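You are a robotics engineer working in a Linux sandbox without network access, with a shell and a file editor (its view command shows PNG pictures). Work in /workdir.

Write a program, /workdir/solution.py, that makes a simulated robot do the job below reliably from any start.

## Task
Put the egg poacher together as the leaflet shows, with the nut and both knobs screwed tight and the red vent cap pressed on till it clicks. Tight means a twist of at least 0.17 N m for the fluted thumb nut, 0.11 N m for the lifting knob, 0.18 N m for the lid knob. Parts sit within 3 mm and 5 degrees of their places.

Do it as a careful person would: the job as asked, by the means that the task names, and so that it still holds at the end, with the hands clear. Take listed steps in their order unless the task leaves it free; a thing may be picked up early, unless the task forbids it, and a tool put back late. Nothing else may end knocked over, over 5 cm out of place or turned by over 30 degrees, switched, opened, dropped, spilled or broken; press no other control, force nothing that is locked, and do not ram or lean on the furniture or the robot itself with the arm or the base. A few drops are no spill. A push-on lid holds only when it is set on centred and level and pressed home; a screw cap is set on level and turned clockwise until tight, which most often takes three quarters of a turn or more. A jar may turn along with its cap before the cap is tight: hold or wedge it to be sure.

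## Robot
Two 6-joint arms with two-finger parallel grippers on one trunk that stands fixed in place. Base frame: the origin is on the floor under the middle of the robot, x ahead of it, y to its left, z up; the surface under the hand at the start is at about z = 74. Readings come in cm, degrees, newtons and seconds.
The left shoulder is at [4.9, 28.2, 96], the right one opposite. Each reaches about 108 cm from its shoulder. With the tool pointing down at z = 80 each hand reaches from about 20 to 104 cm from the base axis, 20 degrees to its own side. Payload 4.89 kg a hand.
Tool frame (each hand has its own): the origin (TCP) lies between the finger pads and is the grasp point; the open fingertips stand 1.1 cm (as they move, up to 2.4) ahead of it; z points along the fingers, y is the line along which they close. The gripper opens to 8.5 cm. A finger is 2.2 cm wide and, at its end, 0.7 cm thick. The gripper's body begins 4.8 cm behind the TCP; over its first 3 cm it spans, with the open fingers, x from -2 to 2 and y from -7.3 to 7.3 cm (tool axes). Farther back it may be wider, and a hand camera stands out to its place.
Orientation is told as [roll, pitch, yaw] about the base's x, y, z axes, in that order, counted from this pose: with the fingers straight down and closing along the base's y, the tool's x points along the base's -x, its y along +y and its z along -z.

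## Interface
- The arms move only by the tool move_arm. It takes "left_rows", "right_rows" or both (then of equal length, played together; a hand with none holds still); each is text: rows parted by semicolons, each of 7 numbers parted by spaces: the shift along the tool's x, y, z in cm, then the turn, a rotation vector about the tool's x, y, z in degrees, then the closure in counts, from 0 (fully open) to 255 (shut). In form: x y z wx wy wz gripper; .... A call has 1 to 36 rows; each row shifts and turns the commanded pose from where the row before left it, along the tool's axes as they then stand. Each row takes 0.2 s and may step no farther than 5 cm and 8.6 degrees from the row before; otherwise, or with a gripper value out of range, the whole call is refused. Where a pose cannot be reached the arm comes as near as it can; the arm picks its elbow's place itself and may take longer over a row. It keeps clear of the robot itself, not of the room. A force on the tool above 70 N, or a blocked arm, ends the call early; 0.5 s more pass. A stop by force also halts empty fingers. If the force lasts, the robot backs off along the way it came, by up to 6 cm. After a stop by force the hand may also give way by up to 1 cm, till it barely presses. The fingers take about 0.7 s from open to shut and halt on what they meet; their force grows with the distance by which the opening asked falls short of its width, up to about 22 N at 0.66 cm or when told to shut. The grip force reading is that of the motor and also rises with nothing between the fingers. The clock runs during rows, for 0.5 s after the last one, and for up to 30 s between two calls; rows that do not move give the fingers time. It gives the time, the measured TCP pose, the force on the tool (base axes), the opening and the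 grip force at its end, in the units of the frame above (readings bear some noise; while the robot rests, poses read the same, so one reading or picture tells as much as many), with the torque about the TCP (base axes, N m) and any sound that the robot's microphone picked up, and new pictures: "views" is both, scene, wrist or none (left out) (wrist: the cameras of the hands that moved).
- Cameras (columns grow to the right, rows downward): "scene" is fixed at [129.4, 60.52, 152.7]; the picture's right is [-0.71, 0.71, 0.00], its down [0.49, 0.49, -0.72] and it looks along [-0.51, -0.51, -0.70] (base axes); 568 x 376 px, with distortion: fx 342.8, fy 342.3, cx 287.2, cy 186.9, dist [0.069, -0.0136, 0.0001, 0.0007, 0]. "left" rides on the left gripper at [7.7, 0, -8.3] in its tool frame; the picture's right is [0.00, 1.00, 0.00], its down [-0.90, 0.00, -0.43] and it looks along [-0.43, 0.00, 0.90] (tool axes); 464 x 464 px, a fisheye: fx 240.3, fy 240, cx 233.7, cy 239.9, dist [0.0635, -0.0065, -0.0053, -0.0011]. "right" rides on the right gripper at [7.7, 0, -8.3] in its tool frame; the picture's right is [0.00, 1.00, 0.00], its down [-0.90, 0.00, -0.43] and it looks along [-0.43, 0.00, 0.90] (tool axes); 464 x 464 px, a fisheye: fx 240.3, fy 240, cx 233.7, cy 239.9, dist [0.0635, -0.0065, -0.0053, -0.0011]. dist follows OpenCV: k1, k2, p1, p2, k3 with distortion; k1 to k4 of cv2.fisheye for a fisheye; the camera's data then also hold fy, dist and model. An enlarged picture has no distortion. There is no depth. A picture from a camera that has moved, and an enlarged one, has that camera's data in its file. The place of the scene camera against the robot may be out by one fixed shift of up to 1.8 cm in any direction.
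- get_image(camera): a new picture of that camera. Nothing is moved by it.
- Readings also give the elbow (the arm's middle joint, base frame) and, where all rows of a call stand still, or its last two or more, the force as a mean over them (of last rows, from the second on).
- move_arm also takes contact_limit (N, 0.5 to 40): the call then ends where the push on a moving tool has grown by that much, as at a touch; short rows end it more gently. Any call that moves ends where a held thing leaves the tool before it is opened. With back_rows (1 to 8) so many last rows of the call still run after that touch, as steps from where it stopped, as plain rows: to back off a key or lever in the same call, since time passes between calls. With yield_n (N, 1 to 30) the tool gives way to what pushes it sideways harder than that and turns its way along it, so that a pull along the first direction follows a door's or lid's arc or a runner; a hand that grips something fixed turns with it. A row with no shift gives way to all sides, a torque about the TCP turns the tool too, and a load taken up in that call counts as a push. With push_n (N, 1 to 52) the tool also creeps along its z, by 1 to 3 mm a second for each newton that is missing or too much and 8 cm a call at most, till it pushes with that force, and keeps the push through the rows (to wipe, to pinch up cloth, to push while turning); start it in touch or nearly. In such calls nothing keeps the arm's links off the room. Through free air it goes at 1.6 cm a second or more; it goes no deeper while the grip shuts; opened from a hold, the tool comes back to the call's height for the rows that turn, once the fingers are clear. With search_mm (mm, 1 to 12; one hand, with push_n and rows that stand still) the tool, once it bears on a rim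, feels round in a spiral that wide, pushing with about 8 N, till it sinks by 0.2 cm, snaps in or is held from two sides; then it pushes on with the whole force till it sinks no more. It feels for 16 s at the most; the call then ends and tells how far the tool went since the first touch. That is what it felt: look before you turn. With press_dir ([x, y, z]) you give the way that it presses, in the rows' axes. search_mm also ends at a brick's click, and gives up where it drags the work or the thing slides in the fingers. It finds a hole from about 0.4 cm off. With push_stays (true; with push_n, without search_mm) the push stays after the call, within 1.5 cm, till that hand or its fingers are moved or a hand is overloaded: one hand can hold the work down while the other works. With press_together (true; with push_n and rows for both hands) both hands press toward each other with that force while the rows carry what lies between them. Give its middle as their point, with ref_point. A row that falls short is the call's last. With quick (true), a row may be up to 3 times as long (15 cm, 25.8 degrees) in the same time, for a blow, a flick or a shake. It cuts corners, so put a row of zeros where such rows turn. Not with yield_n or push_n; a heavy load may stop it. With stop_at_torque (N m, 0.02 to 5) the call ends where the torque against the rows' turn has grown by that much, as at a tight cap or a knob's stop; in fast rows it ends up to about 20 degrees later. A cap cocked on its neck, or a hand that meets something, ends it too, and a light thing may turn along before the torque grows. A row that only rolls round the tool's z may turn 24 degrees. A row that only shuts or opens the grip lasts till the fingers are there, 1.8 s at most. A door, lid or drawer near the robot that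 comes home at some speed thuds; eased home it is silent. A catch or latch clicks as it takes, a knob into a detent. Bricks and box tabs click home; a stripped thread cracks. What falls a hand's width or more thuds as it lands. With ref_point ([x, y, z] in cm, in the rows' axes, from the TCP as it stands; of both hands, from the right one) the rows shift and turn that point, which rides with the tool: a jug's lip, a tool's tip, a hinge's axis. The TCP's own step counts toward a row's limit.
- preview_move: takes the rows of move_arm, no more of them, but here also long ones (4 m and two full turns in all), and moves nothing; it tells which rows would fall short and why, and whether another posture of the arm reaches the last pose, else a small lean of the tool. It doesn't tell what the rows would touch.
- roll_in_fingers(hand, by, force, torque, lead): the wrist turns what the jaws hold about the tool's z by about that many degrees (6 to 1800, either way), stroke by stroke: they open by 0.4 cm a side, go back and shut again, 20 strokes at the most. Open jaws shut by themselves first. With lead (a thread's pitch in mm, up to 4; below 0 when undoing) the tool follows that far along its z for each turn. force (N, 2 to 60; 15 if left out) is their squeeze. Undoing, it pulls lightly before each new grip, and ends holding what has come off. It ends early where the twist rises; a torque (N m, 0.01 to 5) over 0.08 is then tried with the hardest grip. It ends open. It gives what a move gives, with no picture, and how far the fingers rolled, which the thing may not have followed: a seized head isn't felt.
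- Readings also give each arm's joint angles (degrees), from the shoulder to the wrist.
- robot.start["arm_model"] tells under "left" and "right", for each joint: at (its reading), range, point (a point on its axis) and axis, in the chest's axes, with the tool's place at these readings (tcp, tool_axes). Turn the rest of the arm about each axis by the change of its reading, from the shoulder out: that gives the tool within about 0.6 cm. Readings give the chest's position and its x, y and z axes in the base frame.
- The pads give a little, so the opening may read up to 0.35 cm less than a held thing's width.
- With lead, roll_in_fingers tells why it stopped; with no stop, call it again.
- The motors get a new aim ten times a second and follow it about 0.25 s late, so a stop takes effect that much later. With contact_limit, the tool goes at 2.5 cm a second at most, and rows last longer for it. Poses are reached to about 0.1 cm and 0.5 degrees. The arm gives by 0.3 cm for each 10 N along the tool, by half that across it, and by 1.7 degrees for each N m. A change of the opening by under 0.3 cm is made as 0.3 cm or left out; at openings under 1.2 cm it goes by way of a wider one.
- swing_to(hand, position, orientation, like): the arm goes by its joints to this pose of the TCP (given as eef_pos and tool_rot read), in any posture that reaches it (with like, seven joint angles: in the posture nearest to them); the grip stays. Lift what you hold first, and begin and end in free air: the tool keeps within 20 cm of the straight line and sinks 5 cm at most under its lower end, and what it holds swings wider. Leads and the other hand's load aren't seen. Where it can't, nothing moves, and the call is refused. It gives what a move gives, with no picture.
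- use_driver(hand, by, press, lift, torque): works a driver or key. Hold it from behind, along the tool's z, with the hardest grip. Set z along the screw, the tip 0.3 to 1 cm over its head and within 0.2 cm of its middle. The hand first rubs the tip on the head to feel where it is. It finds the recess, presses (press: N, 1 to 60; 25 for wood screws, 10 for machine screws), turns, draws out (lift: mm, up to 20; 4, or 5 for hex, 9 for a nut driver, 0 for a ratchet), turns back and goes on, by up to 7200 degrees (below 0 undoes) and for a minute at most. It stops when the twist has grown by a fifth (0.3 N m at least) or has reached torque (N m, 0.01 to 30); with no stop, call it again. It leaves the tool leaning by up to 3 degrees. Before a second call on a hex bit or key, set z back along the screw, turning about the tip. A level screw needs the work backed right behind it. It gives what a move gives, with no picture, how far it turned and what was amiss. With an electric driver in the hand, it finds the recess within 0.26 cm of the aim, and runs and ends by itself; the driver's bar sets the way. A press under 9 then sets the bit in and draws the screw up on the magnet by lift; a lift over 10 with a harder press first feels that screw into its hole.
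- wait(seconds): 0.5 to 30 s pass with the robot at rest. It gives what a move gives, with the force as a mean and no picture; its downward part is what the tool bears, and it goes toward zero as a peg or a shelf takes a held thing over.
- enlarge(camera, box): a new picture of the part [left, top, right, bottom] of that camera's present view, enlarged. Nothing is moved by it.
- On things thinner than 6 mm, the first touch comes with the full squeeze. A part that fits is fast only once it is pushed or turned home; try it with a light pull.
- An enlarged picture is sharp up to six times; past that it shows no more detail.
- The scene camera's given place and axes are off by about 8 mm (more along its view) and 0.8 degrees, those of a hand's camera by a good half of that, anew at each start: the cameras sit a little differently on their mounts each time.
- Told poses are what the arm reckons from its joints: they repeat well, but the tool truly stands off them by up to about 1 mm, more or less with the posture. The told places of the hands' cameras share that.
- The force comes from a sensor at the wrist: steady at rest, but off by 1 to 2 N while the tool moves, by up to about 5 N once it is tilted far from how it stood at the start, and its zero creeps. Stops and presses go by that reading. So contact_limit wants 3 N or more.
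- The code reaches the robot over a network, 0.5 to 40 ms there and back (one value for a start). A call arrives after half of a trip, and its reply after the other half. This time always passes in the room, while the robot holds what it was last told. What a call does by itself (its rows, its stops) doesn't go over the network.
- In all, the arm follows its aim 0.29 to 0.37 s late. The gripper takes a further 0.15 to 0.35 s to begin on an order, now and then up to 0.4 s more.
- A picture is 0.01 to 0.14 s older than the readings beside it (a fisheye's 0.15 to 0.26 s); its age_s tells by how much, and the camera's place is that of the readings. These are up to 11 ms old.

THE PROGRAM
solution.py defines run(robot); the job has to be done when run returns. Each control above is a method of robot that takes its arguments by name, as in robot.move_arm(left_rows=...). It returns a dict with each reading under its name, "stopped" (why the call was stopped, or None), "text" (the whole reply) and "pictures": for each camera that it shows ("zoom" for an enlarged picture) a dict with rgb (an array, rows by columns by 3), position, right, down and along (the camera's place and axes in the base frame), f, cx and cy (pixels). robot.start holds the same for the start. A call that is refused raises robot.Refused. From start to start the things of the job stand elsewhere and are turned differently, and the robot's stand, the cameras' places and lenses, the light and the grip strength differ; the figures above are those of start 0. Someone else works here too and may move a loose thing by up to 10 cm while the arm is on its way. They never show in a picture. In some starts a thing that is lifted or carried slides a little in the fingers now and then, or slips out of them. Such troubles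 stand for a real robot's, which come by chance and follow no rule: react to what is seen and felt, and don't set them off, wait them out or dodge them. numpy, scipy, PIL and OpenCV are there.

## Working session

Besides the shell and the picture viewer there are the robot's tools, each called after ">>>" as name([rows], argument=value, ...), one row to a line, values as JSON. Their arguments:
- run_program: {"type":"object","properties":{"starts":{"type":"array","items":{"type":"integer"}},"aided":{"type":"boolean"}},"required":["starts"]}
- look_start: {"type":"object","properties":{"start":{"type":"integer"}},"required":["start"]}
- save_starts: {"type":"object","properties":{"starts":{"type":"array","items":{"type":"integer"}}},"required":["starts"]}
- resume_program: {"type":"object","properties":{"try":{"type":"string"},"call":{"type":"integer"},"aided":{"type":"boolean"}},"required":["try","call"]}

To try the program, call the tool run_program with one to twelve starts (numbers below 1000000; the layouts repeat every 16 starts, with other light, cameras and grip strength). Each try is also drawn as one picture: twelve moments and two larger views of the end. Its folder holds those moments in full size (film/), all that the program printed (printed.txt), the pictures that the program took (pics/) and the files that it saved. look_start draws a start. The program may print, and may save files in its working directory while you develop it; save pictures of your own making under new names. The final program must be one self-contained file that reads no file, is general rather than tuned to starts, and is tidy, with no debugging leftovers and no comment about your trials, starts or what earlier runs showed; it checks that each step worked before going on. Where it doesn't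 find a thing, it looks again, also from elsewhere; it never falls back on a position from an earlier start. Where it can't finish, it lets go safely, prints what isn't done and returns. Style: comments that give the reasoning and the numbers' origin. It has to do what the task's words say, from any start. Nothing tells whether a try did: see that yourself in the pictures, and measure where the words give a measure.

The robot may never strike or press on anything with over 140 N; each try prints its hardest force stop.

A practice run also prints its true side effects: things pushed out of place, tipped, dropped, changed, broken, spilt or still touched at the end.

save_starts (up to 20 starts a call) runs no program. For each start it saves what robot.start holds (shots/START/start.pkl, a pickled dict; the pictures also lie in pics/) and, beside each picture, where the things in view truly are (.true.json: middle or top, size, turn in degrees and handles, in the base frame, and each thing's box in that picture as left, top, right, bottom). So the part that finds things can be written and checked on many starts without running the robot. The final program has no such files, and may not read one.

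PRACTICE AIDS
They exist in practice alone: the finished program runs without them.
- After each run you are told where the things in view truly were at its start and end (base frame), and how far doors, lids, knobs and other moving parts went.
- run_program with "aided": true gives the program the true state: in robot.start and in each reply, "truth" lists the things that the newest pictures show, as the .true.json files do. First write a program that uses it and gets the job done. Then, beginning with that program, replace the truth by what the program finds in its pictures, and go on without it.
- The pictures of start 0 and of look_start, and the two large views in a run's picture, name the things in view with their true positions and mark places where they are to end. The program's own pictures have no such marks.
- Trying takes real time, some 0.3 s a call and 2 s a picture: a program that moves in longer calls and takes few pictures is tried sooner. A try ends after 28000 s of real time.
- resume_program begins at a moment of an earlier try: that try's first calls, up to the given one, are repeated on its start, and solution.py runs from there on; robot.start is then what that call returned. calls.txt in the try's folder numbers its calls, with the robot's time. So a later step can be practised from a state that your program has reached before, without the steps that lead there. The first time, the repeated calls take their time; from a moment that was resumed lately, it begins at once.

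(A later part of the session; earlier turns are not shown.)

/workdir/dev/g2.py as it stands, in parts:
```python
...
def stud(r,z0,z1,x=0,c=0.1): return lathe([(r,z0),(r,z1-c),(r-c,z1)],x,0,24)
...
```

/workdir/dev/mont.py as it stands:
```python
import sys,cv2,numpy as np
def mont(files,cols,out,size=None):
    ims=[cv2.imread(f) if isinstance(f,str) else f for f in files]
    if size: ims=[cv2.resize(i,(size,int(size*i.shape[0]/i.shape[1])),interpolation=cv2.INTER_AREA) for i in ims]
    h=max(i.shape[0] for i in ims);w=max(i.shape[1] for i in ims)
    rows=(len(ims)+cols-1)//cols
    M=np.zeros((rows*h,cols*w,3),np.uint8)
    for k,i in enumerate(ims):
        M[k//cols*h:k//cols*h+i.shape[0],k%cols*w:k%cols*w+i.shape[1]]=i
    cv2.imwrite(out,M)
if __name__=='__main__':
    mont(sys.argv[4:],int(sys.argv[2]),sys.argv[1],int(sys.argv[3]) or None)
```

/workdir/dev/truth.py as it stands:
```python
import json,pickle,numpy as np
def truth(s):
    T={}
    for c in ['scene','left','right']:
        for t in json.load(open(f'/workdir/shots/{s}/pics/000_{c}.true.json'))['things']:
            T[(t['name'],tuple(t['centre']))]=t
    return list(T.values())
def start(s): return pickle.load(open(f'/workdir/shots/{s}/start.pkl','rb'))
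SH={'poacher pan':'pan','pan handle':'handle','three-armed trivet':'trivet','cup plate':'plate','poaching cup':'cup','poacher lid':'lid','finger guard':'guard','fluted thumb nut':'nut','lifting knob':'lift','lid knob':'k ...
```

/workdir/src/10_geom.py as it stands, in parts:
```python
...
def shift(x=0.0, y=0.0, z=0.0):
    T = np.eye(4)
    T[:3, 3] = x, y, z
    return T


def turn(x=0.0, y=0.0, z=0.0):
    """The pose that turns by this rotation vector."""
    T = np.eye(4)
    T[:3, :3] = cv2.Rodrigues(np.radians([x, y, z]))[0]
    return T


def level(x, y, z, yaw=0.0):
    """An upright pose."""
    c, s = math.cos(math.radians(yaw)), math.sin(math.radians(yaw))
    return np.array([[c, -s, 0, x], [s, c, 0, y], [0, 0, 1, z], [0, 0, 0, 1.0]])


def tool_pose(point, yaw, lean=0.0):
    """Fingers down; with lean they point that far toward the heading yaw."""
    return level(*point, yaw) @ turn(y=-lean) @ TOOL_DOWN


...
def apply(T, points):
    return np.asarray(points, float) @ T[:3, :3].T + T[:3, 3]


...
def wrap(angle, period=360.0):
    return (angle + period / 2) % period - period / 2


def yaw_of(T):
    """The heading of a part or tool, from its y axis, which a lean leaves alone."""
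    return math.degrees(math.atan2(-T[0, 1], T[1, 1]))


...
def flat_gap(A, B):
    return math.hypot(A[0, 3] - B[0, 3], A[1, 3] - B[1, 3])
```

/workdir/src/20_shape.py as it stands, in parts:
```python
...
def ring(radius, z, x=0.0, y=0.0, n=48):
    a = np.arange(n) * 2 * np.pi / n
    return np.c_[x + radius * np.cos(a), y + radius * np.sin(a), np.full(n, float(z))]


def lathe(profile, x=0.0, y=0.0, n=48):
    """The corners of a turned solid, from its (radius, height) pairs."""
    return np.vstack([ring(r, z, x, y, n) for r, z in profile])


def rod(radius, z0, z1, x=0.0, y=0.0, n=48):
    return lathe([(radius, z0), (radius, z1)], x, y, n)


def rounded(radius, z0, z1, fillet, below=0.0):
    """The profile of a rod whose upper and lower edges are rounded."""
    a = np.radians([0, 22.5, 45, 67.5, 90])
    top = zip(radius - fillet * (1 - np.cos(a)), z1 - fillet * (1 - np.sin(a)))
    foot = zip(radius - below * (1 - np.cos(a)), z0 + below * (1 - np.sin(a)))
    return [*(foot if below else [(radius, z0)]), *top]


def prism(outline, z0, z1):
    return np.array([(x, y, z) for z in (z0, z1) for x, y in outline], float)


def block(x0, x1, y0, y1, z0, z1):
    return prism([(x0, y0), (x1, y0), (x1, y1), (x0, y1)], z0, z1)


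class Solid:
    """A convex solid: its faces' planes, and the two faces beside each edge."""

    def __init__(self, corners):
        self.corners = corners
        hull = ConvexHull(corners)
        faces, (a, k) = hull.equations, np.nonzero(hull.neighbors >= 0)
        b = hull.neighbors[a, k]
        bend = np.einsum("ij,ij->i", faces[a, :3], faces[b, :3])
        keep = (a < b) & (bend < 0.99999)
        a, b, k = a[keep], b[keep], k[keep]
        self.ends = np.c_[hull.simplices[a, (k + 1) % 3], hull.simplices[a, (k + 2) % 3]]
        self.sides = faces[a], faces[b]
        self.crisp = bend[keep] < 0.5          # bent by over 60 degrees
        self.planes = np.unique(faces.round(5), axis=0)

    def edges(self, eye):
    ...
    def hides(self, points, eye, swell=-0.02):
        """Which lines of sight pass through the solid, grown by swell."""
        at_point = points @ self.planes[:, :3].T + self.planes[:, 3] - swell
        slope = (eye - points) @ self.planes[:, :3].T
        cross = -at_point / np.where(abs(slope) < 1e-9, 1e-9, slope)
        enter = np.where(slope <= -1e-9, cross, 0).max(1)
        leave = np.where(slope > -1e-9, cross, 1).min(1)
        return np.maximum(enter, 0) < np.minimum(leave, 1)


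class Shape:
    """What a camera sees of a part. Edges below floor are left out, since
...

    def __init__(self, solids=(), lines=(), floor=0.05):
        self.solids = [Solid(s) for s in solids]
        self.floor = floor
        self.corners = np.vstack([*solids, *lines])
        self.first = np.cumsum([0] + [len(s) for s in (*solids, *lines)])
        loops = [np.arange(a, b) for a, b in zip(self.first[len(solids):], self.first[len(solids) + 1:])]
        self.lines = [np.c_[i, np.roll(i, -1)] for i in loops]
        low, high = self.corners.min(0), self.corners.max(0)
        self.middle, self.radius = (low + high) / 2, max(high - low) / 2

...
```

View /workdir/pics/m.png

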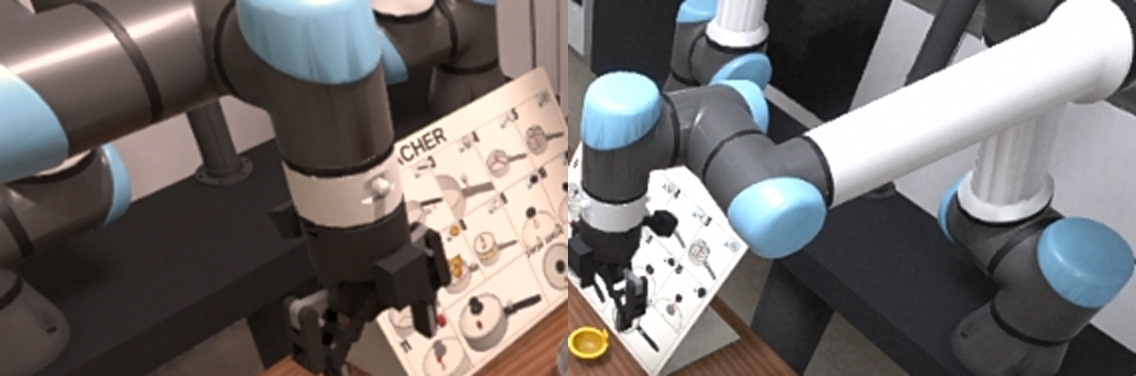

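```bash
cd /workdir; python3 - <<'E'
s=open('src/20_shape.py').read()
s=s.replace('''    """A convex solid: its faces' planes, and the two faces beside each edge."""

    def __init__(self, corners):
        self.corners = corners
''','''    """A convex solid: its faces' planes, and the two faces beside each edge.
    windows are level discs (x, y, z, radius) through which one sees past it."""

    def __init__(self, corners, windows=()):
        self.corners, self.windows = corners, windows
        self.middle = corners.mean(0)
        self.radius = np.linalg.norm(corners - self.middle, axis=1).max()
''')
s=s.replace('''        at_point = points @ self.planes[:, :3].T + self.planes[:, 3] - swell
        slope = (eye - points) @ self.planes[:, :3].T
        cross = -at_point / np.where(abs(slope) < 1e-9, 1e-9, slope)
        enter = np.where(slope <= -1e-9, cross, 0).max(1)
        leave = np.where(slope > -1e-9, cross, 1).min(1)
        return np.maximum(enter, 0) < np.minimum(leave, 1)
''','''        rays = eye - points
        miss = np.linalg.norm(np.cross(rays, self.middle - points), axis=1) / np.linalg.norm(rays, axis=1)
        hidden = miss < self.radius + 0.3
        for x, y, z, radius in self.windows:
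            through = points + rays * ((z - points[:, 2]) / rays[:, 2])[:, None]
            hidden &= np.hypot(through[:, 0] - x, through[:, 1] - y) > radius - swell
        at_point = points[hidden] @ self.planes[:, :3].T + self.planes[:, 3] - swell
        slope = rays[hidden] @ self.planes[:, :3].T
        cross = -at_point / np.where(abs(slope) < 1e-9, 1e-9, slope)
        enter = np.where(slope <= -1e-9, cross, 0).max(1)
        leave = np.where(slope > -1e-9, cross, 1).min(1)
        hidden[hidden] = np.maximum(enter, 0) < np.minimum(leave, 1)
        return hidden
''')
s=s.replace('''    def __init__(self, solids=(), lines=(), floor=0.05):
        self.solids = [Solid(s) for s in solids]
        self.floor = floor
        self.corners = np.vstack([*solids, *lines])
        self.first = np.cumsum([0] + [len(s) for s in (*solids, *lines)])
''','''    def __init__(self, solids, lines=(), floor=0.05):
        self.solids = [s if isinstance(s, Solid) else Solid(s) for s in solids]
        self.floor = floor
        pieces = [s.corners for s in self.solids] + list(lines)
        self.corners = np.vstack(pieces)
        self.first = np.cumsum([0] + [len(p) for p in pieces])
''')
s=s.replace('''class Solid:''','''def stud(radius, z0, z1, x=0.0):
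    """A pin or a threaded stud, with its chamfer."""
    return lathe([(radius, z0), (radius, z1 - 0.12), (radius - 0.11, z1)], x, n=24)


def padded(points, profile):
    """A polygon with round corners: the profile turned about each of its points."""
    return np.vstack([lathe(profile, x, y, n=24) for x, y, *_ in points])


class Solid:''')
s+='''def tube(r0, r1, z0, z1, x=0.0):
    """A round obstacle: (is round, middle, middle radius, half sizes)."""
    return np.array([1, x, 0, (z0 + z1) / 2, (r0 + r1) / 2 if r0 else 0, (r1 - r0) / 2 if r0 else r1, 99, (z1 - z0) / 2]), 0


def box(x0, x1, half_width, z0, z1, yaw=0.0):
    """A square obstacle, told like a round one; yaw turns it about the part's axis."""
    return np.array([0, (x0 + x1) / 2, 0, (z0 + z1) / 2, 0, (x1 - x0) / 2, half_width, (z1 - z0) / 2]), yaw


def distance_to(body, pose, points):
    """The signed distance of each point from the obstacles that make up a body."""
    best = np.inf
    for (is_round, x, y, z, radius, *half), yaw in body:
        p = apply(inv(pose @ level(0, 0, 0, yaw)), points) - (x, y, z)
        if is_round:
            p[..., 0] = np.hypot(p[..., 0], p[..., 1]) - radius
        out = abs(p) - half
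        best = np.minimum(best, np.linalg.norm(np.maximum(out, 0), axis=-1) + np.minimum(out.max(-1), 0))
    return best


'''
open('src/20_shape.py','w').write(s)
E
cat > src/25_parts.py <<'E'
# ----------------------------------------------------------------------------
# The parts. Sizes are measured from enlarged pictures. Each part's origin lies
# on its axis at its foot; the handle's is the hole at its inner end.
# ----------------------------------------------------------------------------

FULL_OPENING = 8.52


def tip_ahead(opening):
    """How far the fingertips stand ahead of the TCP: they swing on a 5.75 cm
    link, from the stated 1.1 cm when open to 2.4 cm when shut."""
    return math.sqrt(5.75 ** 2 - (opening / 2 - 0.56) ** 2) - 3.3


# hold is the tool's pose in the part's frame; fits says that the part can be
# put in its place with this grip, and not only be moved about the table.
Grip = namedtuple("Grip", "hold width opening lean fits")
LEANS = (0, 12, -12, 22, -22, 30, -30, 37, -37, 44, -44, 50)


def grip_at(tip, heading, lean, width, fits, play=1.6, roll=0.0):
    """The grip whose fingertips' middle lies at tip."""
    hold = level(*tip, heading) @ turn(y=-lean) @ turn(x=roll) @ TOOL_DOWN @ shift(z=-tip_ahead(width))
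    return Grip(hold, width, min(width + play, FULL_OPENING), max(abs(lean), 2 * abs(roll)), fits)


def pinch(floor, width, headings, fit_lean, x=0.0, roll=0.0):
    """Grips on an upright piece at x, with the fingertips no lower than floor.
    Leaning fingers reach farther; their lowest corner then stays near the
    piece's axis, so that the pads still cover it."""
    grips = []
    for heading, lean in itertools.product(headings, LEANS):
        a, way = math.radians(lean), math.radians(heading)
        ahead = np.sign(lean) * (1.1 * math.cos(a) - 1.1 + 0.6 * min(1, abs(lean) / 25))
        rise = 1.1 * abs(math.sin(a)) + (width / 2 + 1.5) * abs(math.sin(math.radians(roll)))
        tip = x + ahead * math.cos(way), ahead * math.sin(way), floor + rise
        grips.append(grip_at(tip, heading, lean, width, abs(lean) <= fit_lean, roll=roll))
    return grips


def tab_grips():
    """A cup goes into the pan held by the two narrow edges of its tab: between
    tab and pan wall there is no room for a finger. The pads end 0.25 cm outside
    the tab, and can lean only away from the wall."""
    grips = []
    for lean in (0, 12, 22):
        a = math.radians(lean)
        tip = 3.55 + 0.3 * math.tan(a) - 1.1 * math.cos(a), 0, 3.2 + 1.3 * math.tan(a) - 1.1 * math.sin(a)
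        grips += [grip_at(tip, heading, way * lean, 1.8, True, play=1.0) for heading, way in ((0, 1), (180, -1))]
    return grips


class Kind:
    """shape is what a camera sees, body what the arms must keep clear of.
    The part looks alike after a turn by period (0: after any turn)."""

    def __init__(self, name, shape, body, period, grips=()):
        self.name, self.shape, self.body, self.period, self.grips = name, shape, body, period, grips

    @cached_property
    def balls(self):
        """Points that fill the part, each with its depth under the surface."""
        step = max(0.7, self.shape.radius / 6)
        low, high = self.shape.corners.min(0), self.shape.corners.max(0)
        axes = [np.linspace(a, b, math.ceil((b - a) / step) + 1) for a, b in zip(low, high)]
        points = np.stack(np.meshgrid(*axes), -1).reshape(-1, 3)
        depth = -distance_to(self.body, np.eye(4), points)
        return np.c_[points, np.maximum(depth, 0)][depth > -0.4 * step]


ALL_ROUND = range(0, 360, 15)
ARMS = (90, 210, 330)                   # the trivet's arms, from the handle (leaflet, step 4)
HOLES = (45, 135, 225, 315)             # the plate's holes (steps 5 and 7)
VENT = -90                              # the lid's vent (the view from above)
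HOLE_RING = 5.2
HOLE_DISCS = [(*level(0, 0, 0, a)[:2, 0] * HOLE_RING, 0.3, 3.05) for a in HOLES]
HANDLE_OUTLINE = [(-1.08, -1.1), (13, -1.39), (16.68, -0.97), (16.68, 0.97), (13, 1.39), (-1.08, 1.1)]

PAN = Kind(
    "pan",
    Shape([Solid(rod(9.4, 0, 7, n=96), [(0, 0, 7, 9.18)]), block(9.4, 15.2, -1.37, 1.37, 4.15, 4.6),
           stud(0.3, 4.6, 6.1, 11.1), stud(0.29, 4.6, 7.0, 13.6)], [ring(9.18, 7, n=96)], floor=4.2),
    [tube(9.2, 9.6, 0, 7), tube(0, 9.4, 0, 0.3), box(9.4, 15.2, 1.4, 2, 4.6), tube(0, 0.3, 4, 6.1, 11.1),
     tube(0, 0.3, 4, 7, 13.6)], 360)
HANDLE = Kind(
    "handle",
    Shape([prism(HANDLE_OUTLINE, 0, 1.55)], [ring(r, 1.55, x, n=24) for r, x in ((0.32, 0), (0.32, 2.5), (0.38, 15.15))]),
    [box(-1.1, 16.7, 1.4, 0, 1.6)], 360,
    pinch(0.25, 2.5, (0, 180), 30, x=6.0)
    + [g for x, width in ((1.0, 2.3), (6.0, 2.5), (11.5, 2.75)) for roll in (0, 8, -8, 15, -15)
       for g in pinch(0.25 - abs(roll) / 100, width, (0, 180), -1, x, roll) if roll or x != 6])
NUT = Kind(
    "nut",
    Shape([padded(ring(0.85, 0, n=8), rounded(0.42, 1.35, 2.52, 0.2)), rod(0.8, 0, 1.35)]),
    [tube(0, 1.27, 0, 2.5)], 45, pinch(0.8, 2.4, np.arange(22.5, 360, 45), 0))
TRIVET = Kind(
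    "trivet",
    Shape([apply(turn(z=a), block(0, 9, -0.56, 0.56, 0, 0.38)) for a in ARMS]
          + [lathe([(1.42, 0), (1.42, 0.45), (0.9, 0.72)]), rod(0.9, 0.72, 3.2), stud(0.395, 3.2, 5.8)]),
    [box(0, 9, 0.6, 0, 0.4, a) for a in ARMS] + [tube(0, 0.9, 0, 3.2), tube(0, 0.4, 0, 5.8)], 120,
    pinch(1.1, 1.8, ALL_ROUND, 22))
PLATE = Kind(
    "plate",
    Shape([Solid(rod(8.85, 0, 0.3, n=96), HOLE_DISCS), rod(1.1, 0.3, 1.82)],
          [ring(0.41, 1.82, n=24)] + [ring(r, z, x, y) for x, y, z, r in HOLE_DISCS]),
    [tube(0, 8.85, 0, 0.3), tube(0, 1.1, 0, 1.8)], 90, pinch(0.5, 2.2, ALL_ROUND, 22))
LIFTING_KNOB = Kind(
    "lifting knob",
    Shape([padded(ring(0.8, 0, n=6), rounded(0.545, 1.4, 2.52, 0.3)), rod(0.9, 0, 1.4)]),
    [tube(0, 1.35, 0, 2.5)], 60, pinch(0.8, 2.5, range(0, 360, 60), 0))
CUP = Kind(
    "cup",
    Shape([rod(3.4, 2.6, 2.9), padded([(x, y) for x in (3.05, 3.15) for y in (-0.74, 0.74)], rounded(0.15, 2.9, 4.8, 0.14))],
          [ring(2.7, 2.9)]),
    [tube(0, 2.4, 0, 1.3), tube(0, 3.0, 1.3, 2.6), tube(0, 3.4, 2.6, 2.9), box(2.9, 3.3, 0.9, 2.9, 4.8)], 360,
    tab_grips() + pinch(1.5, 6.8, [a for a in ALL_ROUND if abs(wrap(a, 180)) <= 45], -1)
    + pinch(3.2, 0.4, (90, 270), -1, x=3.1))
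LID = Kind(
    "lid",
    Shape([Solid(rod(9.8, 0.72, 1.06, n=96), [(0, 0, 1.06, 8.7)]), rod(1.29, 3.2, 4.82), stud(0.39, 4.82, 6.9),
           rod(0.9, 2.1, 3.02, 6.0), stud(0.4, 3.02, 4.1, 6.0)], [ring(8.7, 1.06, n=96)]),
    [tube(0, 9.8, 0, 1.1), tube(0, 7, 0, 2.3), tube(0, 4, 0, 3.1), tube(0, 1.3, 0, 4.8), tube(0, 0.4, 0, 6.9),
     tube(0, 0.9, 0, 3, 6.0), tube(0, 0.4, 0, 4.1, 6.0)], 360, pinch(3.45, 2.6, ALL_ROUND, 30))
GUARD = Kind(
    "finger guard",
    Shape([rod(2.79, 0, 0.4), rod(1.1, 0.4, 1.2)], [ring(0.44, 1.2, n=24)]),
    [tube(0, 2.8, 0, 0.4), tube(0, 1.1, 0, 1.2)], 0, pinch(0.55, 2.2, ALL_ROUND, 22))
LID_KNOB = Kind(
    "lid knob",
    Shape([lathe(rounded(1.99, 1.55, 2.98, 0.33, 0.38)), rod(1.04, 0, 1.55)]),
    [tube(0, 2, 1.5, 3), tube(0, 1.05, 0, 1.5)], 0, pinch(1.0, 4.0, ALL_ROUND, 0))
CAP = Kind(
    "vent cap",
    Shape([lathe(rounded(0.895, 0, 1.68, 0.2))]),
    [tube(0, 0.9, 0, 1.7)], 0, pinch(0.4, 1.8, ALL_ROUND, 12))
# The leaflet's origin is the middle of its lower edge; it faces along x and leans back by 30 degrees.
BOARD = shift(z=0.5) @ turn(y=-30)
LEAFLET = Kind(
    "leaflet",
    Shape([apply(BOARD, block(-0.1, 0, -21, 21, 0, 29.7))]),
    [box(-19.3, 0.2, 21, 0, 0.6)], 360)


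class Part:
    def __init__(self, kind, pose):
        self.kind, self.pose = kind, pose
        self.fitted = False

    def distance(self, points):
        near = distance_to(self.kind.body, self.pose, points)
        if self.kind is LEAFLET:
            near = np.minimum(near, distance_to([box(-0.6, 0.1, 21, 0, 30)], self.pose @ BOARD, points))
        return near

    @property
    def middle(self):
        return apply(self.pose, self.kind.shape.middle)


E
cat > src/40_arm.py <<'E'
# ----------------------------------------------------------------------------
# An arm's reach and bulk
# ----------------------------------------------------------------------------

CAMERA_PLACE = np.array([7.7, 0, -8.3])          # in the tool's frame, as stated
UP = np.array([0.0, 0.0, 1.0])
PAD_BALLS = 24


@lru_cache(maxsize=64)
def hand_balls(opening):
    """Balls (x, y, z, radius) that fill the gripper; the pads come first."""
    tip, y = tip_ahead(opening), opening / 2
    pads = [(x, s * (y + 0.35), tip - z, 0.36) for s in (1, -1) for x in (-0.78, -0.26, 0.26, 0.78) for z in (0.34, 0.9, 1.5)]
    finger = [(x, y + 0.75, tip - z, 0.65) for x in (-0.45, 0.45) for z in (1.6, 2.4, 3.2)]
    finger += [(x, y + 1.5, tip - 4.8, 1.4) for x in (-0.6, 0.6)] + [(0, y / 2 + 3.4, -4.9, 1.9), (0, 4.6, -7.2, 2.2)]
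    body = [(0, 0, -8.7, 3.9), (0, 0, -12, 4.3), (8.2, 0, -9.5, 2.3), (5.5, 0, -11, 1.5)]
    return np.array(pads + [(x, s * y, z, r) for s in (1, -1) for x, y, z, r in finger] + body)


@lru_cache(maxsize=64)
def hand_solids(opening):
    """What the gripper hides of its own camera's view."""
    tip, y = tip_ahead(opening), opening / 2
    pad = block(-1.1, 1.1, y, y + 0.7, tip - 3.75, tip)
    back = np.vstack([block(-0.9, 0.9, y + 0.6, y + 1.4, tip - 1.0, tip - 0.8), block(-1.3, 1.3, y, y + 1.7, tip - 4.8, tip - 3.8)])
    link = np.vstack([block(-1.9, 1.9, y + 0.1, y + 3.1, tip - 4.0, tip - 3.9), block(-2, 2, 0.6, 6.8, -8, -7)])
    return [Solid(s * [1, side, 1]) for s in (pad, back, link) for side in (1, -1)] + [Solid(block(-3.4, 3.4, -4, 4, -12, -4.8))]


class Arm:
    """The elbow-up posture of an arm, solved in closed form. A posture is six
    angles (radians): heading, upper arm from upright, elbow, wrist pitch from
    level, wrist swing, and the tool's roll from the arm's heading."""

    def __init__(self, model, chest):
        points, axes = np.array(model["point"]), np.array(model["axis"])
        self.shoulder = apply(chest, points[0])
        side = (points - points[0]) @ axes[1]
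        flat = points - np.outer(side, axes[1])
        self.inward = np.sign(side[1])
        self.offset = side[5]
        self.upper, self.fore = np.linalg.norm(flat[3] - flat[1]), np.linalg.norm(flat[4] - flat[3])
        self.wrist = abs((points[6] - points[5]) @ axes[5])
        self.length = abs((np.array(model["tcp"]) - points[5]) @ axes[6])

    def solve(self, poses):
        """Postures for these poses, and which of them are within reach."""
        tool_x, tool_z = poses[..., :3, 0], poses[..., :3, 2]
        w = poses[..., :3, 3] - self.length * tool_z - self.shoulder
        out = np.maximum(np.hypot(w[..., 0], w[..., 1]), 20)
        heading = np.arctan2(w[..., 1], w[..., 0]) - np.arcsin(self.offset / out)
        ahead, left = self.plane(heading)
        pitch = np.arctan2(-(tool_z * ahead).sum(-1), -tool_z[..., 2])
        swing = np.arcsin(np.clip((tool_z * left).sum(-1), -1, 1))
        link = np.cos(pitch)[..., None] * ahead - np.sin(pitch)[..., None] * UP
        roll = np.arctan2(-(tool_x * np.cross(link, tool_z)).sum(-1), -(tool_x * link).sum(-1))
        r, z = ((w - self.wrist * link) * ahead).sum(-1), (w - self.wrist * link)[..., 2]
        elbow = np.arccos(np.clip((r * r + z * z - self.upper ** 2 - self.fore ** 2) / (2 * self.upper * self.fore), -1, 1))
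        lift = np.arctan2(r, z) - np.arctan2(self.fore * np.sin(elbow), self.upper + self.fore * np.cos(elbow))
        # Well inside the joints' ranges: elbow 2 to 164, roll up to 175 degrees.
        ok = (elbow > math.radians(11)) & (elbow < math.radians(155)) & (abs(roll) < math.radians(166))
        return np.stack([heading, lift, elbow, pitch, swing, roll], -1), ok

    @staticmethod
    def plane(heading):
        c, s = np.cos(heading), np.sin(heading)
        return np.stack([c, s, 0 * c], -1), np.stack([-s, c, 0 * c], -1)

    def links(self, q):
        heading, lift, elbow, pitch, swing, roll = (q[..., k, None] for k in range(6))
        ahead, left = self.plane(heading[..., 0])
        bend = self.shoulder + self.upper * (np.sin(lift) * ahead + np.cos(lift) * UP)
        wrist = bend + self.fore * (np.sin(lift + elbow) * ahead + np.cos(lift + elbow) * UP)
        link = np.cos(pitch) * ahead - np.sin(pitch) * UP
        tool_z = np.sin(swing) * left - np.cos(swing) * np.cross(link, left)
        tool_x = -np.cos(roll) * link - np.sin(roll) * np.cross(link, tool_z)
        return left, bend, wrist, wrist + self.offset * left + self.wrist * link, tool_x, tool_z

    def poses(self, q):
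        *_, head, tool_x, tool_z = self.links(q)
        T = np.zeros(q.shape[:-1] + (4, 4))
        T[..., :3, :] = np.stack([tool_x, np.cross(tool_z, tool_x), tool_z, head + self.length * tool_z], -1)
        T[..., 3, 3] = 1
        return T

    def balls(self, q):
        """Balls that fill the arm's links: the sizes of the joints' housings
        as the scene camera shows them, with 0.5 cm to spare."""
        left, bend, wrist, head, _, tool_z = self.links(q)
        side = self.inward * left
        runs = [(self.shoulder + 10 * side, bend + 10 * side, 6.5, 8), (self.shoulder + 15.5 * side, bend + 15.5 * side, 6.5, 12),
                (bend, bend + 5 * side, 6.3, 2), (bend + side, wrist + side, 5.0, 10), (wrist - 1.5 * side, wrist + 13.4 * side, 4.5, 5),
                (wrist + 13.4 * side, head, 4.6, 4), (head - 2 * tool_z, head + 9 * tool_z, 4.6, 4)]
        points = [a + (b - a) * t for a, b, _, n in runs for t in np.linspace(0, 1, n)]
        return np.stack(points, -2), np.repeat([r[2] for r in runs], [r[3] for r in runs])


E
cat > src/50_plan.py <<'E'
# ----------------------------------------------------------------------------
# Planning: which hand takes a part with which grip, and by which way it goes
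# ----------------------------------------------------------------------------

LEAST_ROOM = 0.12        # a grip may come this near to other things
WAY_ROOM = 1.5           # and an arm on its way this near
BACK_OFF = 5.0           # the hand looks, and comes in, from this far behind a grip

# goal is where the part is to go; rise is how far above it the hand comes in.
Move = namedtuple("Move", "cost hand grip goal")
Goal = namedtuple("Goal", "poses rise spins")


def raised(poses, height):
    return shift(z=height) @ poses


def place_balls(poses, balls):
    return np.einsum("mij,kj->mki", poses[:, :3, :3], balls[:, :3]) + poses[:, None, :3, 3]


class Planner:
    """Knows the table's height, the parts and the hands."""

    def __init__(self, hands, table):
        self.hands, self.table = hands, table
        self.parts = []
        self.bare = None             # a polygon that is known to be table top
        self.random = np.random.default_rng(0)

    def room(self, points, radii, skip=()):
        """For each row of balls, the least room to the parts."""
        least = np.full(len(points), 9.0)
        radii = np.broadcast_to(radii, points.shape[:2])
        for part in self.parts:
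            if part not in skip:
                far = np.linalg.norm(points - part.middle, axis=2) - radii
                rows, cols = np.nonzero(far < 1.5 * part.kind.shape.radius + 3)
                np.minimum.at(least, rows, part.distance(points[rows, cols]) - radii[rows, cols])
        return least

    def arm_room(self, hand, q, opening, skip=(), load=None):
        """The least room of arm, gripper and load (balls in the tool's frame)."""
        poses, gripper = hand.arm.poses(q), hand_balls(round(opening, 1))
        links, radii = hand.arm.balls(q)
        balls = gripper if load is None else np.vstack([gripper, load])
        points, radii = np.concatenate([links, place_balls(poses, balls)], 1), np.r_[radii, balls[:, 3]]
        least = self.room(points, radii, skip)
        # Grips bring the pads close to the table on purpose; the rest keeps off it.
        height = points[..., 2] - radii - self.table
        height[:, links.shape[1]:links.shape[1] + PAD_BALLS + 20] += 1.0
        return np.minimum(least, height.min(1))

    def pose_costs(self, hand, poses, opening, skip=(), load=None):
        """Low where the hand has room and reach to spare; infinite where it can't be."""
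        q, ok = hand.arm.solve(poses)
        costs = np.full(len(poses), np.inf)
        if ok.any():
            room = self.arm_room(hand, q[ok], opening, skip, load)
            elbow, roll = np.degrees(q[ok, 2]), abs(np.degrees(q[ok, 5]))
            strain = np.maximum(25 - elbow, 0) / 15 + np.maximum(roll - 140, 0) / 25 + roll / 400
            costs[ok] = np.where(room < LEAST_ROOM, np.inf, 2 * np.maximum(1.2 - room, 0) ** 2 + strain)
        return costs

    def column_costs(self, hand, part, grips, tools, backs):
        """The cost of gripping or releasing at tools, coming from backs."""
        costs = np.zeros(len(grips))
        for opening in {g.opening for g in grips}:
            rows = np.array([g.opening == opening for g in grips])
            for share in (0.0, 1.0, 0.5):
                rows &= np.isfinite(costs)
                poses = tools[rows] + share * (backs[rows] - tools[rows])
                costs[rows] = np.maximum(costs[rows], self.pose_costs(hand, poses, opening, [part]))
        return costs

    def table_costs(self, hand, part, poses, grips):
        """The cost of each grip on the part as it stands on the table at poses."""
        holds = np.array([g.hold for g in grips])
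        poses = np.broadcast_to(poses, holds.shape)
        tools = poses @ holds
        backs = tools @ shift(z=-BACK_OFF)
        costs = self.column_costs(hand, part, grips, tools, backs)
        rows = np.isfinite(costs)
        # The camera and the gripper's body must clear the part itself,
        bulk = hand_balls(FULL_OPENING)[-4:]
        own = distance_to(part.kind.body, np.eye(4), place_balls(holds[rows], bulk)) - bulk[:, 3]
        costs[rows] += np.where(own.min(1, initial=9) < 0.3, np.inf, 0)
        # and the part, as it is lifted, the things around it.
        for share in (0.3, 0.65, 1.0):
            rows = np.isfinite(costs)
            lifted = poses[rows] + share * (backs[rows] - tools[rows])
            room = self.room(place_balls(lifted, part.kind.balls), part.kind.balls[:, 3], [part])
            costs[rows] += np.where(room < 0, np.inf, 0.3 * np.maximum(0.8 - room, 0))
        return costs + [g.lean / 25 for g in grips]

    def goal_costs(self, hand, part, grip, goal):
        """The cost of putting the part into each of the goal's poses."""
        tools = goal.poses @ grip.hold
        costs = self.column_costs(hand, part, [grip] * len(tools), tools, raised(tools, goal.rise))
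        if goal.spins:       # the wrist will turn clockwise from here, by strokes
            for angle in (40, 80, 120):
                rows = np.isfinite(costs)
                costs[rows] += 0.2 * self.pose_costs(hand, tools[rows] @ turn(z=angle), grip.opening, [part])
        return costs

    def direct(self, part, pose, goal, hands=None):
        """The best way to take the part from pose straight to its place, or None."""
        best = Move(np.inf, None, None, None)
        grips = [g for g in part.kind.grips if g.fits]
        for hand in hands or self.hands:
            costs = self.table_costs(hand, part, pose, grips)
            for k in np.argsort(costs):
                if costs[k] >= best.cost:
                    break
                after = self.goal_costs(hand, part, grips[k], goal)
                if costs[k] + after.min() < best.cost:
                    best = Move(costs[k] + after.min(), hand, grips[k], goal.poses[after.argmin()])
        return best if best.hand else None

    def free_spots(self, part, spacing=3.0):
        """Where the part's middle could be set down, whichever way it is turned."""
        corners = self.bare.reshape(-1, 2)
        axes = [np.arange(a, b, spacing) for a, b in zip(corners.min(0), corners.max(0))]
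        radius = part.kind.shape.radius
        spots = np.array([(x, y) for x in axes[0] for y in axes[1]
                          if cv2.pointPolygonTest(self.bare, (x, y), True) > radius]).reshape(-1, 2)
        heights = self.table + np.array([0.5, 3, 5.5])
        points = np.array([[(x, y, z) for z in heights] for x, y in spots]).reshape(-1, 3, 3)
        return spots[self.room(points, radius, [part]) > 1.5]

    def set_downs(self, part, pose, spots):
        """For each spot in turn, the best way to move the part there from pose."""
        takes = []
        for hand in self.hands:
            costs = self.table_costs(hand, part, pose, part.kind.grips)
            takes += [(costs[k], hand, part.kind.grips[k]) for k in np.argsort(costs)[:4] if np.isfinite(costs[k])]
        middle = part.kind.shape.middle * [1, 1, 0]
        for x, y in spots:
            poses = np.array([level(x, y, self.table, yaw_of(pose) + a) @ shift(*-middle) for a in range(0, 360, 30)])
            moves = []
            for cost, hand, grip in takes:
                after = self.table_costs(hand, part, poses, [grip] * len(poses))
                moves += [Move(cost + after[k] + min(k, 12 - k) / 20, hand, grip, poses[k]) for k in np.nonzero(np.isfinite(after))[0]]
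            yield sorted(moves, key=lambda move: move.cost)

    def fitters(self, part, goal):
        """The hands that could put the part in its place at all."""
        grips = sorted((g for g in part.kind.grips if g.fits), key=lambda g: g.lean)
        costs = [min(self.goal_costs(hand, part, g, goal).min() + g.lean / 25 for g in grips) for hand in self.hands]
        return [hand for hand, cost in zip(self.hands, costs) if np.isfinite(cost)]

    def detour(self, part, pose, goal, depth=2):
        """The first move of a way that sets the part down and takes it anew:
        from far off it is fetched with leaning fingers, or passed between hands."""
        hands = self.fitters(part, goal)
        if not hands:
            return None
        here = apply(pose, part.kind.shape.middle)[:2]
        spots = self.free_spots(part)
        # Upright fingers reach 90 cm from a shoulder; 80 leaves the elbow high.
        stretch = np.min([np.linalg.norm(spots - hand.arm.shoulder[:2], axis=1) for hand in hands], 0)
        carry = np.linalg.norm(spots - here, axis=1)
        fetch = np.max([np.linalg.norm(spots - hand.arm.shoulder[:2], axis=1) for hand in self.hands], 0)
        order = np.argsort(carry + 4 * np.maximum(stretch - 80, 0) + (len(hands) == 1) * np.maximum(fetch - 85, 0))
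        spots = spots[order][carry[order] > 4][:60]
        found, halfway = [], []
        for moves in self.set_downs(part, pose, spots):
            halfway += moves[:1]
            for move in moves[:3]:
                then = self.direct(part, move.goal, goal, hands)
                if then:
                    found.append(move._replace(cost=move.cost + then.cost))
                    break
            if len(found) >= 5:
                break
        if not found and depth > 1:
            for move in sorted(halfway, key=lambda move: move.cost)[:6]:
                then = self.detour(part, move.goal, goal, depth - 1)
                if then:
                    return move._replace(cost=move.cost + then.cost + 2)
        return min(found, key=lambda move: move.cost, default=None)

    def lifted_posture(self, hand, pose, height):
        """The posture that far above pose, drawn in toward the shoulder as need be."""
        inward = np.r_[hand.arm.shoulder[:2] - pose[:2, 3], 0]
        poses = np.array([shift(*(inward * k / np.linalg.norm(inward) + height * UP)) @ pose for k in range(0, 16)])
        q, _ = hand.arm.solve(poses)
        return q[np.argmax(q[:, 2] > math.radians(14))]

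    def way(self, hand, start, goal, opening, skip=(), load=None):
        """Poses from start to goal. The arm goes by its joints, which keeps it
        within reach, and as low as the things on the table allow."""
        ends, _ = hand.arm.solve(np.array([start, goal]))
        others = [(other.arm.balls(other.posture), hand_balls(FULL_OPENING)[-4:], other.pose) for other in self.hands if other is not hand]

        def room(q):
            least = self.arm_room(hand, q, opening, skip, load)
            (theirs, radii), bulk, pose = others[0]
            theirs, radii = np.vstack([theirs, apply(pose, bulk[:, :3]), pose[:3, 3]]), np.r_[radii, bulk[:, 3], 7]
            ours, our_radii = hand.arm.balls(q)
            ours = np.concatenate([ours, hand.arm.poses(q)[:, None, :3, 3]], 1)
            apart = np.linalg.norm(ours[:, :, None] - theirs, axis=3) - np.r_[our_radii, 10][:, None] - radii
            return np.minimum(least, apart.min((1, 2)))

        def through(vias):
            knots = np.array([ends[0], *vias, ends[1]])
            poses = hand.arm.poses(knots)
            steps = [math.ceil(max(gap(a, b)[0] / 1.2, np.degrees(abs(qb - qa)).max() / 4, 1))
                     for a, b, qa, qb in zip(poses, poses[1:], knots, knots[1:])]
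            return np.vstack([knots[:1]] + [np.linspace(a, b, n + 1)[1:] for a, b, n in zip(knots, knots[1:], steps)])

        def candidates():
            yield []
            for up, down in sorted(itertools.product((0, 3, 7, 12, 18, 26, 34), repeat=2), key=sum)[1:]:
                yield [self.lifted_posture(hand, start, up), self.lifted_posture(hand, goal, down)]
            for _ in range(150):
                vias = [self.lifted_posture(hand, shift(*self.random.normal(0, 7, 2)) @ pose, self.random.uniform(0, 30))
                        for pose in (start, goal)]
                for via in vias:
                    via[3:5] *= self.random.random()
                    via[5] = ends[0, 5] + (ends[1, 5] - ends[0, 5]) * self.random.random()
                yield vias

        at_ends = room(ends) - 0.1
        for vias in candidates():
            q = through(vias)
            poses = hand.arm.poses(q)
            # Near a cramped end the room asked for grows from what that end has.
            from_ends = [np.linalg.norm(poses[:, :3, 3] - pose[:3, 3], axis=1) for pose in (start, goal)]
            needed = np.minimum(WAY_ROOM, np.min([a + 0.15 * np.maximum(d - 2, 0) for a, d in zip(at_ends, from_ends)], 0))
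            if (room(q[::4]) >= needed[::4]).all() and (room(q) >= needed).all():
                return poses
        return None


E
cat > src/00_head.py <<'E'
import copy
import itertools
import math
from collections import namedtuple
from functools import cached_property, lru_cache

import cv2
import numpy as np
from scipy.spatial import ConvexHull
from scipy.spatial.transform import Rotation


E
cat > dev/tp.py <<'E'
from lib import *
from truth import *
import time
KIND={'poacher pan':PAN,'pan handle':HANDLE,'three-armed trivet':TRIVET,'cup plate':PLATE,'poaching cup':CUP,'poacher lid':LID,'finger guard':GUARD,'fluted thumb nut':NUT,'lifting knob':LIFTING_KNOB,'lid knob':LID_KNOB,'vent cap':CAP,'leaflet':LEAFLET}
def true_pose(t):
    k=KIND[t['name']];T=level(t['centre'][0],t['centre'][1],t['foot_top_z'][0],t['yaw'])
    if k is PAN: return T@shift(-2.8)
    if k is HANDLE: return T@shift(-7.8)
    if k is TRIVET: return T@shift(0,-1.98)
    if k is LID: return T@turn(z=-90)
    if k is LEAFLET: return T@turn(z=-90)@shift(9.55)
    if k is LIFTING_KNOB: return T@turn(z=30)
    return T
class FakeHand:
    def __init__(s,n,d):
        s.name=n;s.arm=Arm(d['arm_model'][n],shift(0,0,96));s.pose=tool_pose((48,58*(1 if n=='left' else -1),112),0);s.posture=s.arm.solve(s.pose)[0]
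def goals(pan,kind,free=HOLES):
    any_=np.array([turn(z=a) for a in range(0,360,15)])
    lid=pan@level(0,0,6.3,VENT)
    if kind is HANDLE: return Goal(np.array([pan@shift(11.1,0,4.6)]),4.5,False)
    if kind is NUT: return Goal(pan@shift(13.6,0,6.2)@any_,3.5,True)
    if kind is TRIVET: return Goal(np.array([pan@level(0,0,.3,a) for a in(0,120,240)]),8.5,False)
    if kind is PLATE: return Goal(np.array([pan@level(0,0,3.5,a) for a in(0,90,180,270)]),5.5,False)
    if kind is LIFTING_KNOB: return Goal(pan@shift(0,0,5.3)@any_,4,True)
    if kind is CUP: return Goal(np.array([pan@level(0,0,1.2,a)@shift(5.2) for a in free]),8,False)
    if kind is LID: return Goal(np.array([lid]),4,False)
    if kind is GUARD: return Goal(lid@shift(0,0,4.8)@any_,5,False)
    if kind is LID_KNOB: return Goal(lid@shift(0,0,6)@any_,4,True)
    if kind is CAP: return Goal(lid@shift(6,0,3)@any_,4,False)
def sim(s,parts=None):
    d=start(s);hands=[FakeHand(n,d) for n in('left','right')]
    P=Planner(hands,74.);P.parts=parts or [Part(KIND[t['name']],true_pose(t)) for t in truth(s)]
    P.bare=cv2.convexHull(np.vstack([apply(p.pose,p.kind.shape.corners)[:,:2] for p in P.parts]).astype(np.float32))
    pan=[p for p in P.parts if p.kind is PAN][0];out=[];free=list(HOLES);t0=time.time()
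    def do(part,m,rise=None):
        h=m.hand;a=part.pose@m.grip.hold@shift(z=-BACK_OFF)
        b=m.goal@m.grip.hold;b=raised(b,rise) if rise else b@shift(z=-BACK_OFF)
        w1=P.way(h,h.pose,a,m.grip.opening)
        load=part.kind.balls.copy();load[:,:3]=apply(inv(m.grip.hold),load[:,:3])
        w2=P.way(h,a,b,m.grip.width,[part],load)
        part.pose=m.goal
        return f"{h.name[0].upper()}{m.grip.lean or ''}"+('!w1' if w1 is None else '')+('!w2' if w2 is None else '')
    for kind in [HANDLE,NUT,TRIVET,PLATE,LIFTING_KNOB,CUP,CUP,CUP,CUP,LID,GUARD,LID_KNOB,CAP]:
        g=goals(pan.pose,kind,free);txt=kind.name[:6]+':'
        for _ in range(4):
            cands=[p for p in P.parts if p.kind is kind and not p.fitted]
            ms=[(m,p) for p in cands if (m:=P.direct(p,p.pose,g))]
            if ms:
                m,p=min(ms,key=lambda x:x[0].cost);txt+=do(p,m,g.rise)+(f'({m.cost:.1f})' if m.cost>3 else '');p.fitted=True
                if kind is CUP: free.pop(int(np.argmin([flat_gap(a,m.goal) for a in g.poses])))
                break
            for p in cands:
                m=P.detour(p,p.pose,g)
                if m: break
            if not m:
                txt+='FAIL'+('fit' if not P.fitters(p,g) else '')+str(p.pose[:2,3].round());p.fitted=True;p.pose=g.poses[0]
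                if kind is CUP: free.pop(0)
                break
            txt+=do(p,m)+(f'({m.cost:.1f})' if m.cost>6 else '')+'>'
        out.append(txt)
    print(s,' '.join(out),f'{time.time()-t0:.0f}s',flush=True)
if __name__=='__main__':
    d=start(0)
    for n in('left','right'):
        a=Arm(d['arm_model'][n],shift(0,0,96));T=shift(*d[n+'_eef_pos']);T[:3,:3]=Rotation.from_euler('xyz',d[n+'_tool_rot'],degrees=True).as_matrix()@TOOL_DOWN[:3,:3]
        T=T@turn(10,20,30);q,ok=a.solve(T);print(np.degrees(a.solve(T@inv(turn(10,20,30)))[0]).round(1),gap(a.poses(q),T))
    for s in map(int,sys.argv[1:]): sim(s)
E
cd dev; export OMP_NUM_THREADS=1; (python3 tp.py 0 1 2 3 4 5 6 7 > /tmp/a.txt 2>&1 &  python3 tp.py 8 9 10 11 12 13 14 15 >/tmp/b.txt 2>&1; wait); cat /tmp/a.txt; tail -n +3 /tmp/b.txt
```

```text
[-4.8 15.6 87.5 -0.  -0.   4.7] (np.float64(1.507288760336424e-14), np.float64(1.1497073737584516e-14))
[-7.3 17.  87.7 -0.  -0.2  7.3] (np.float64(2.929642751054232e-14), np.float64(4.568708634328397e-15))
0 handle:L30 nut:L trivet:L plate:R liftin:L37>L cup:L cup:L cup:R cup:L12>L lid:R12 finger:R lid kn:R vent c:R12 3s
1 handle:L nut:L trivet:L plate:L liftin:L cup:L cup:L cup:L cup:FAIL[66. 20.] lid:R finger:R lid kn:R vent c:L 2s
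2 handle:L nut:L trivet:L12 plate:R liftin:R cup:L cup:L50(7.3)>R cup:L>R cup:L>R12 lid:R finger:R lid kn:R vent c:FAIL[97. -7.] 5s
3 handle:FAIL[75. 30.] nut:L trivet:L plate:R liftin:L cup:L cup:R cup:L cup:L22>L(3.2) lid:R finger:R lid kn:R vent c:L12 3s
4 handle:L nut:L trivet:L plate:R liftin:L cup:L cup:L cup:L cup:FAIL[69. 26.] lid:R finger:R lid kn:R vent c:R12 2s
5 handle:L nut:L12>L trivet:L plate:R liftin:L cup:L cup:L cup:L22>L cup:FAIL[82. 22.] lid:R finger:L lid kn:R vent c:L 3s
6 handle:L nut:L trivet:L plate:R liftin:L cup:L cup:R cup:L cup:L12 lid:R finger:R lid kn:R vent c:FAIL[99. -6.] 4s
7 handle:L nut:L trivet:L plate:L liftin:L50>L cup:L cup:L cup:L22>L cup:FAIL[109.  30.] lid:R22 finger:L lid kn:R>L vent c:L22>L12 7s
8 handle:L nut:L trivet:L12 plate:R liftin:L cup:L cup:L cup:L cup:FAIL[72. 69.] lid:L finger:L lid kn:R vent c:L 2s
9 handle:FAIL[98. 15.] nut:L trivet:L plate:R12 liftin:L12>L cup:L cup:L cup:L22 cup:FAIL[85. 31.] lid:R12 finger:L lid kn:R>L vent c:FAIL[101.   7.] 6s
10 handle:L nut:L trivet:L plate:R liftin:L cup:L cup:L cup:L cup:L30>L lid:R finger:R37>R lid kn:R vent c:R37>L 9s
11 handle:R22 nut:R trivet:L plate:R liftin:L cup:L cup:R cup:L cup:L12 lid:R finger:L lid kn:R vent c:L 2s
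12 handle:L nut:L30>R trivet:L plate:R liftin:L cup:L cup:L cup:R cup:L lid:R finger:R lid kn:R vent c:R22>R 6s
13 handle:L12 nut:L trivet:L plate:R liftin:L cup:L cup:L cup:R cup:FAIL[63. 21.] lid:R finger:R lid kn:R vent c:R 2s
14 handle:L12 nut:L trivet:L plate:R liftin:L cup:L cup:R cup:L cup:L lid:R finger:L lid kn:R vent c:R 2s
15 handle:FAIL[99.  3.] nut:L12>L trivet:L plate:R liftin:L cup:L cup:L cup:L30>L cup:L12>L12 lid:R finger:R lid kn:R vent c:L12 4s
```

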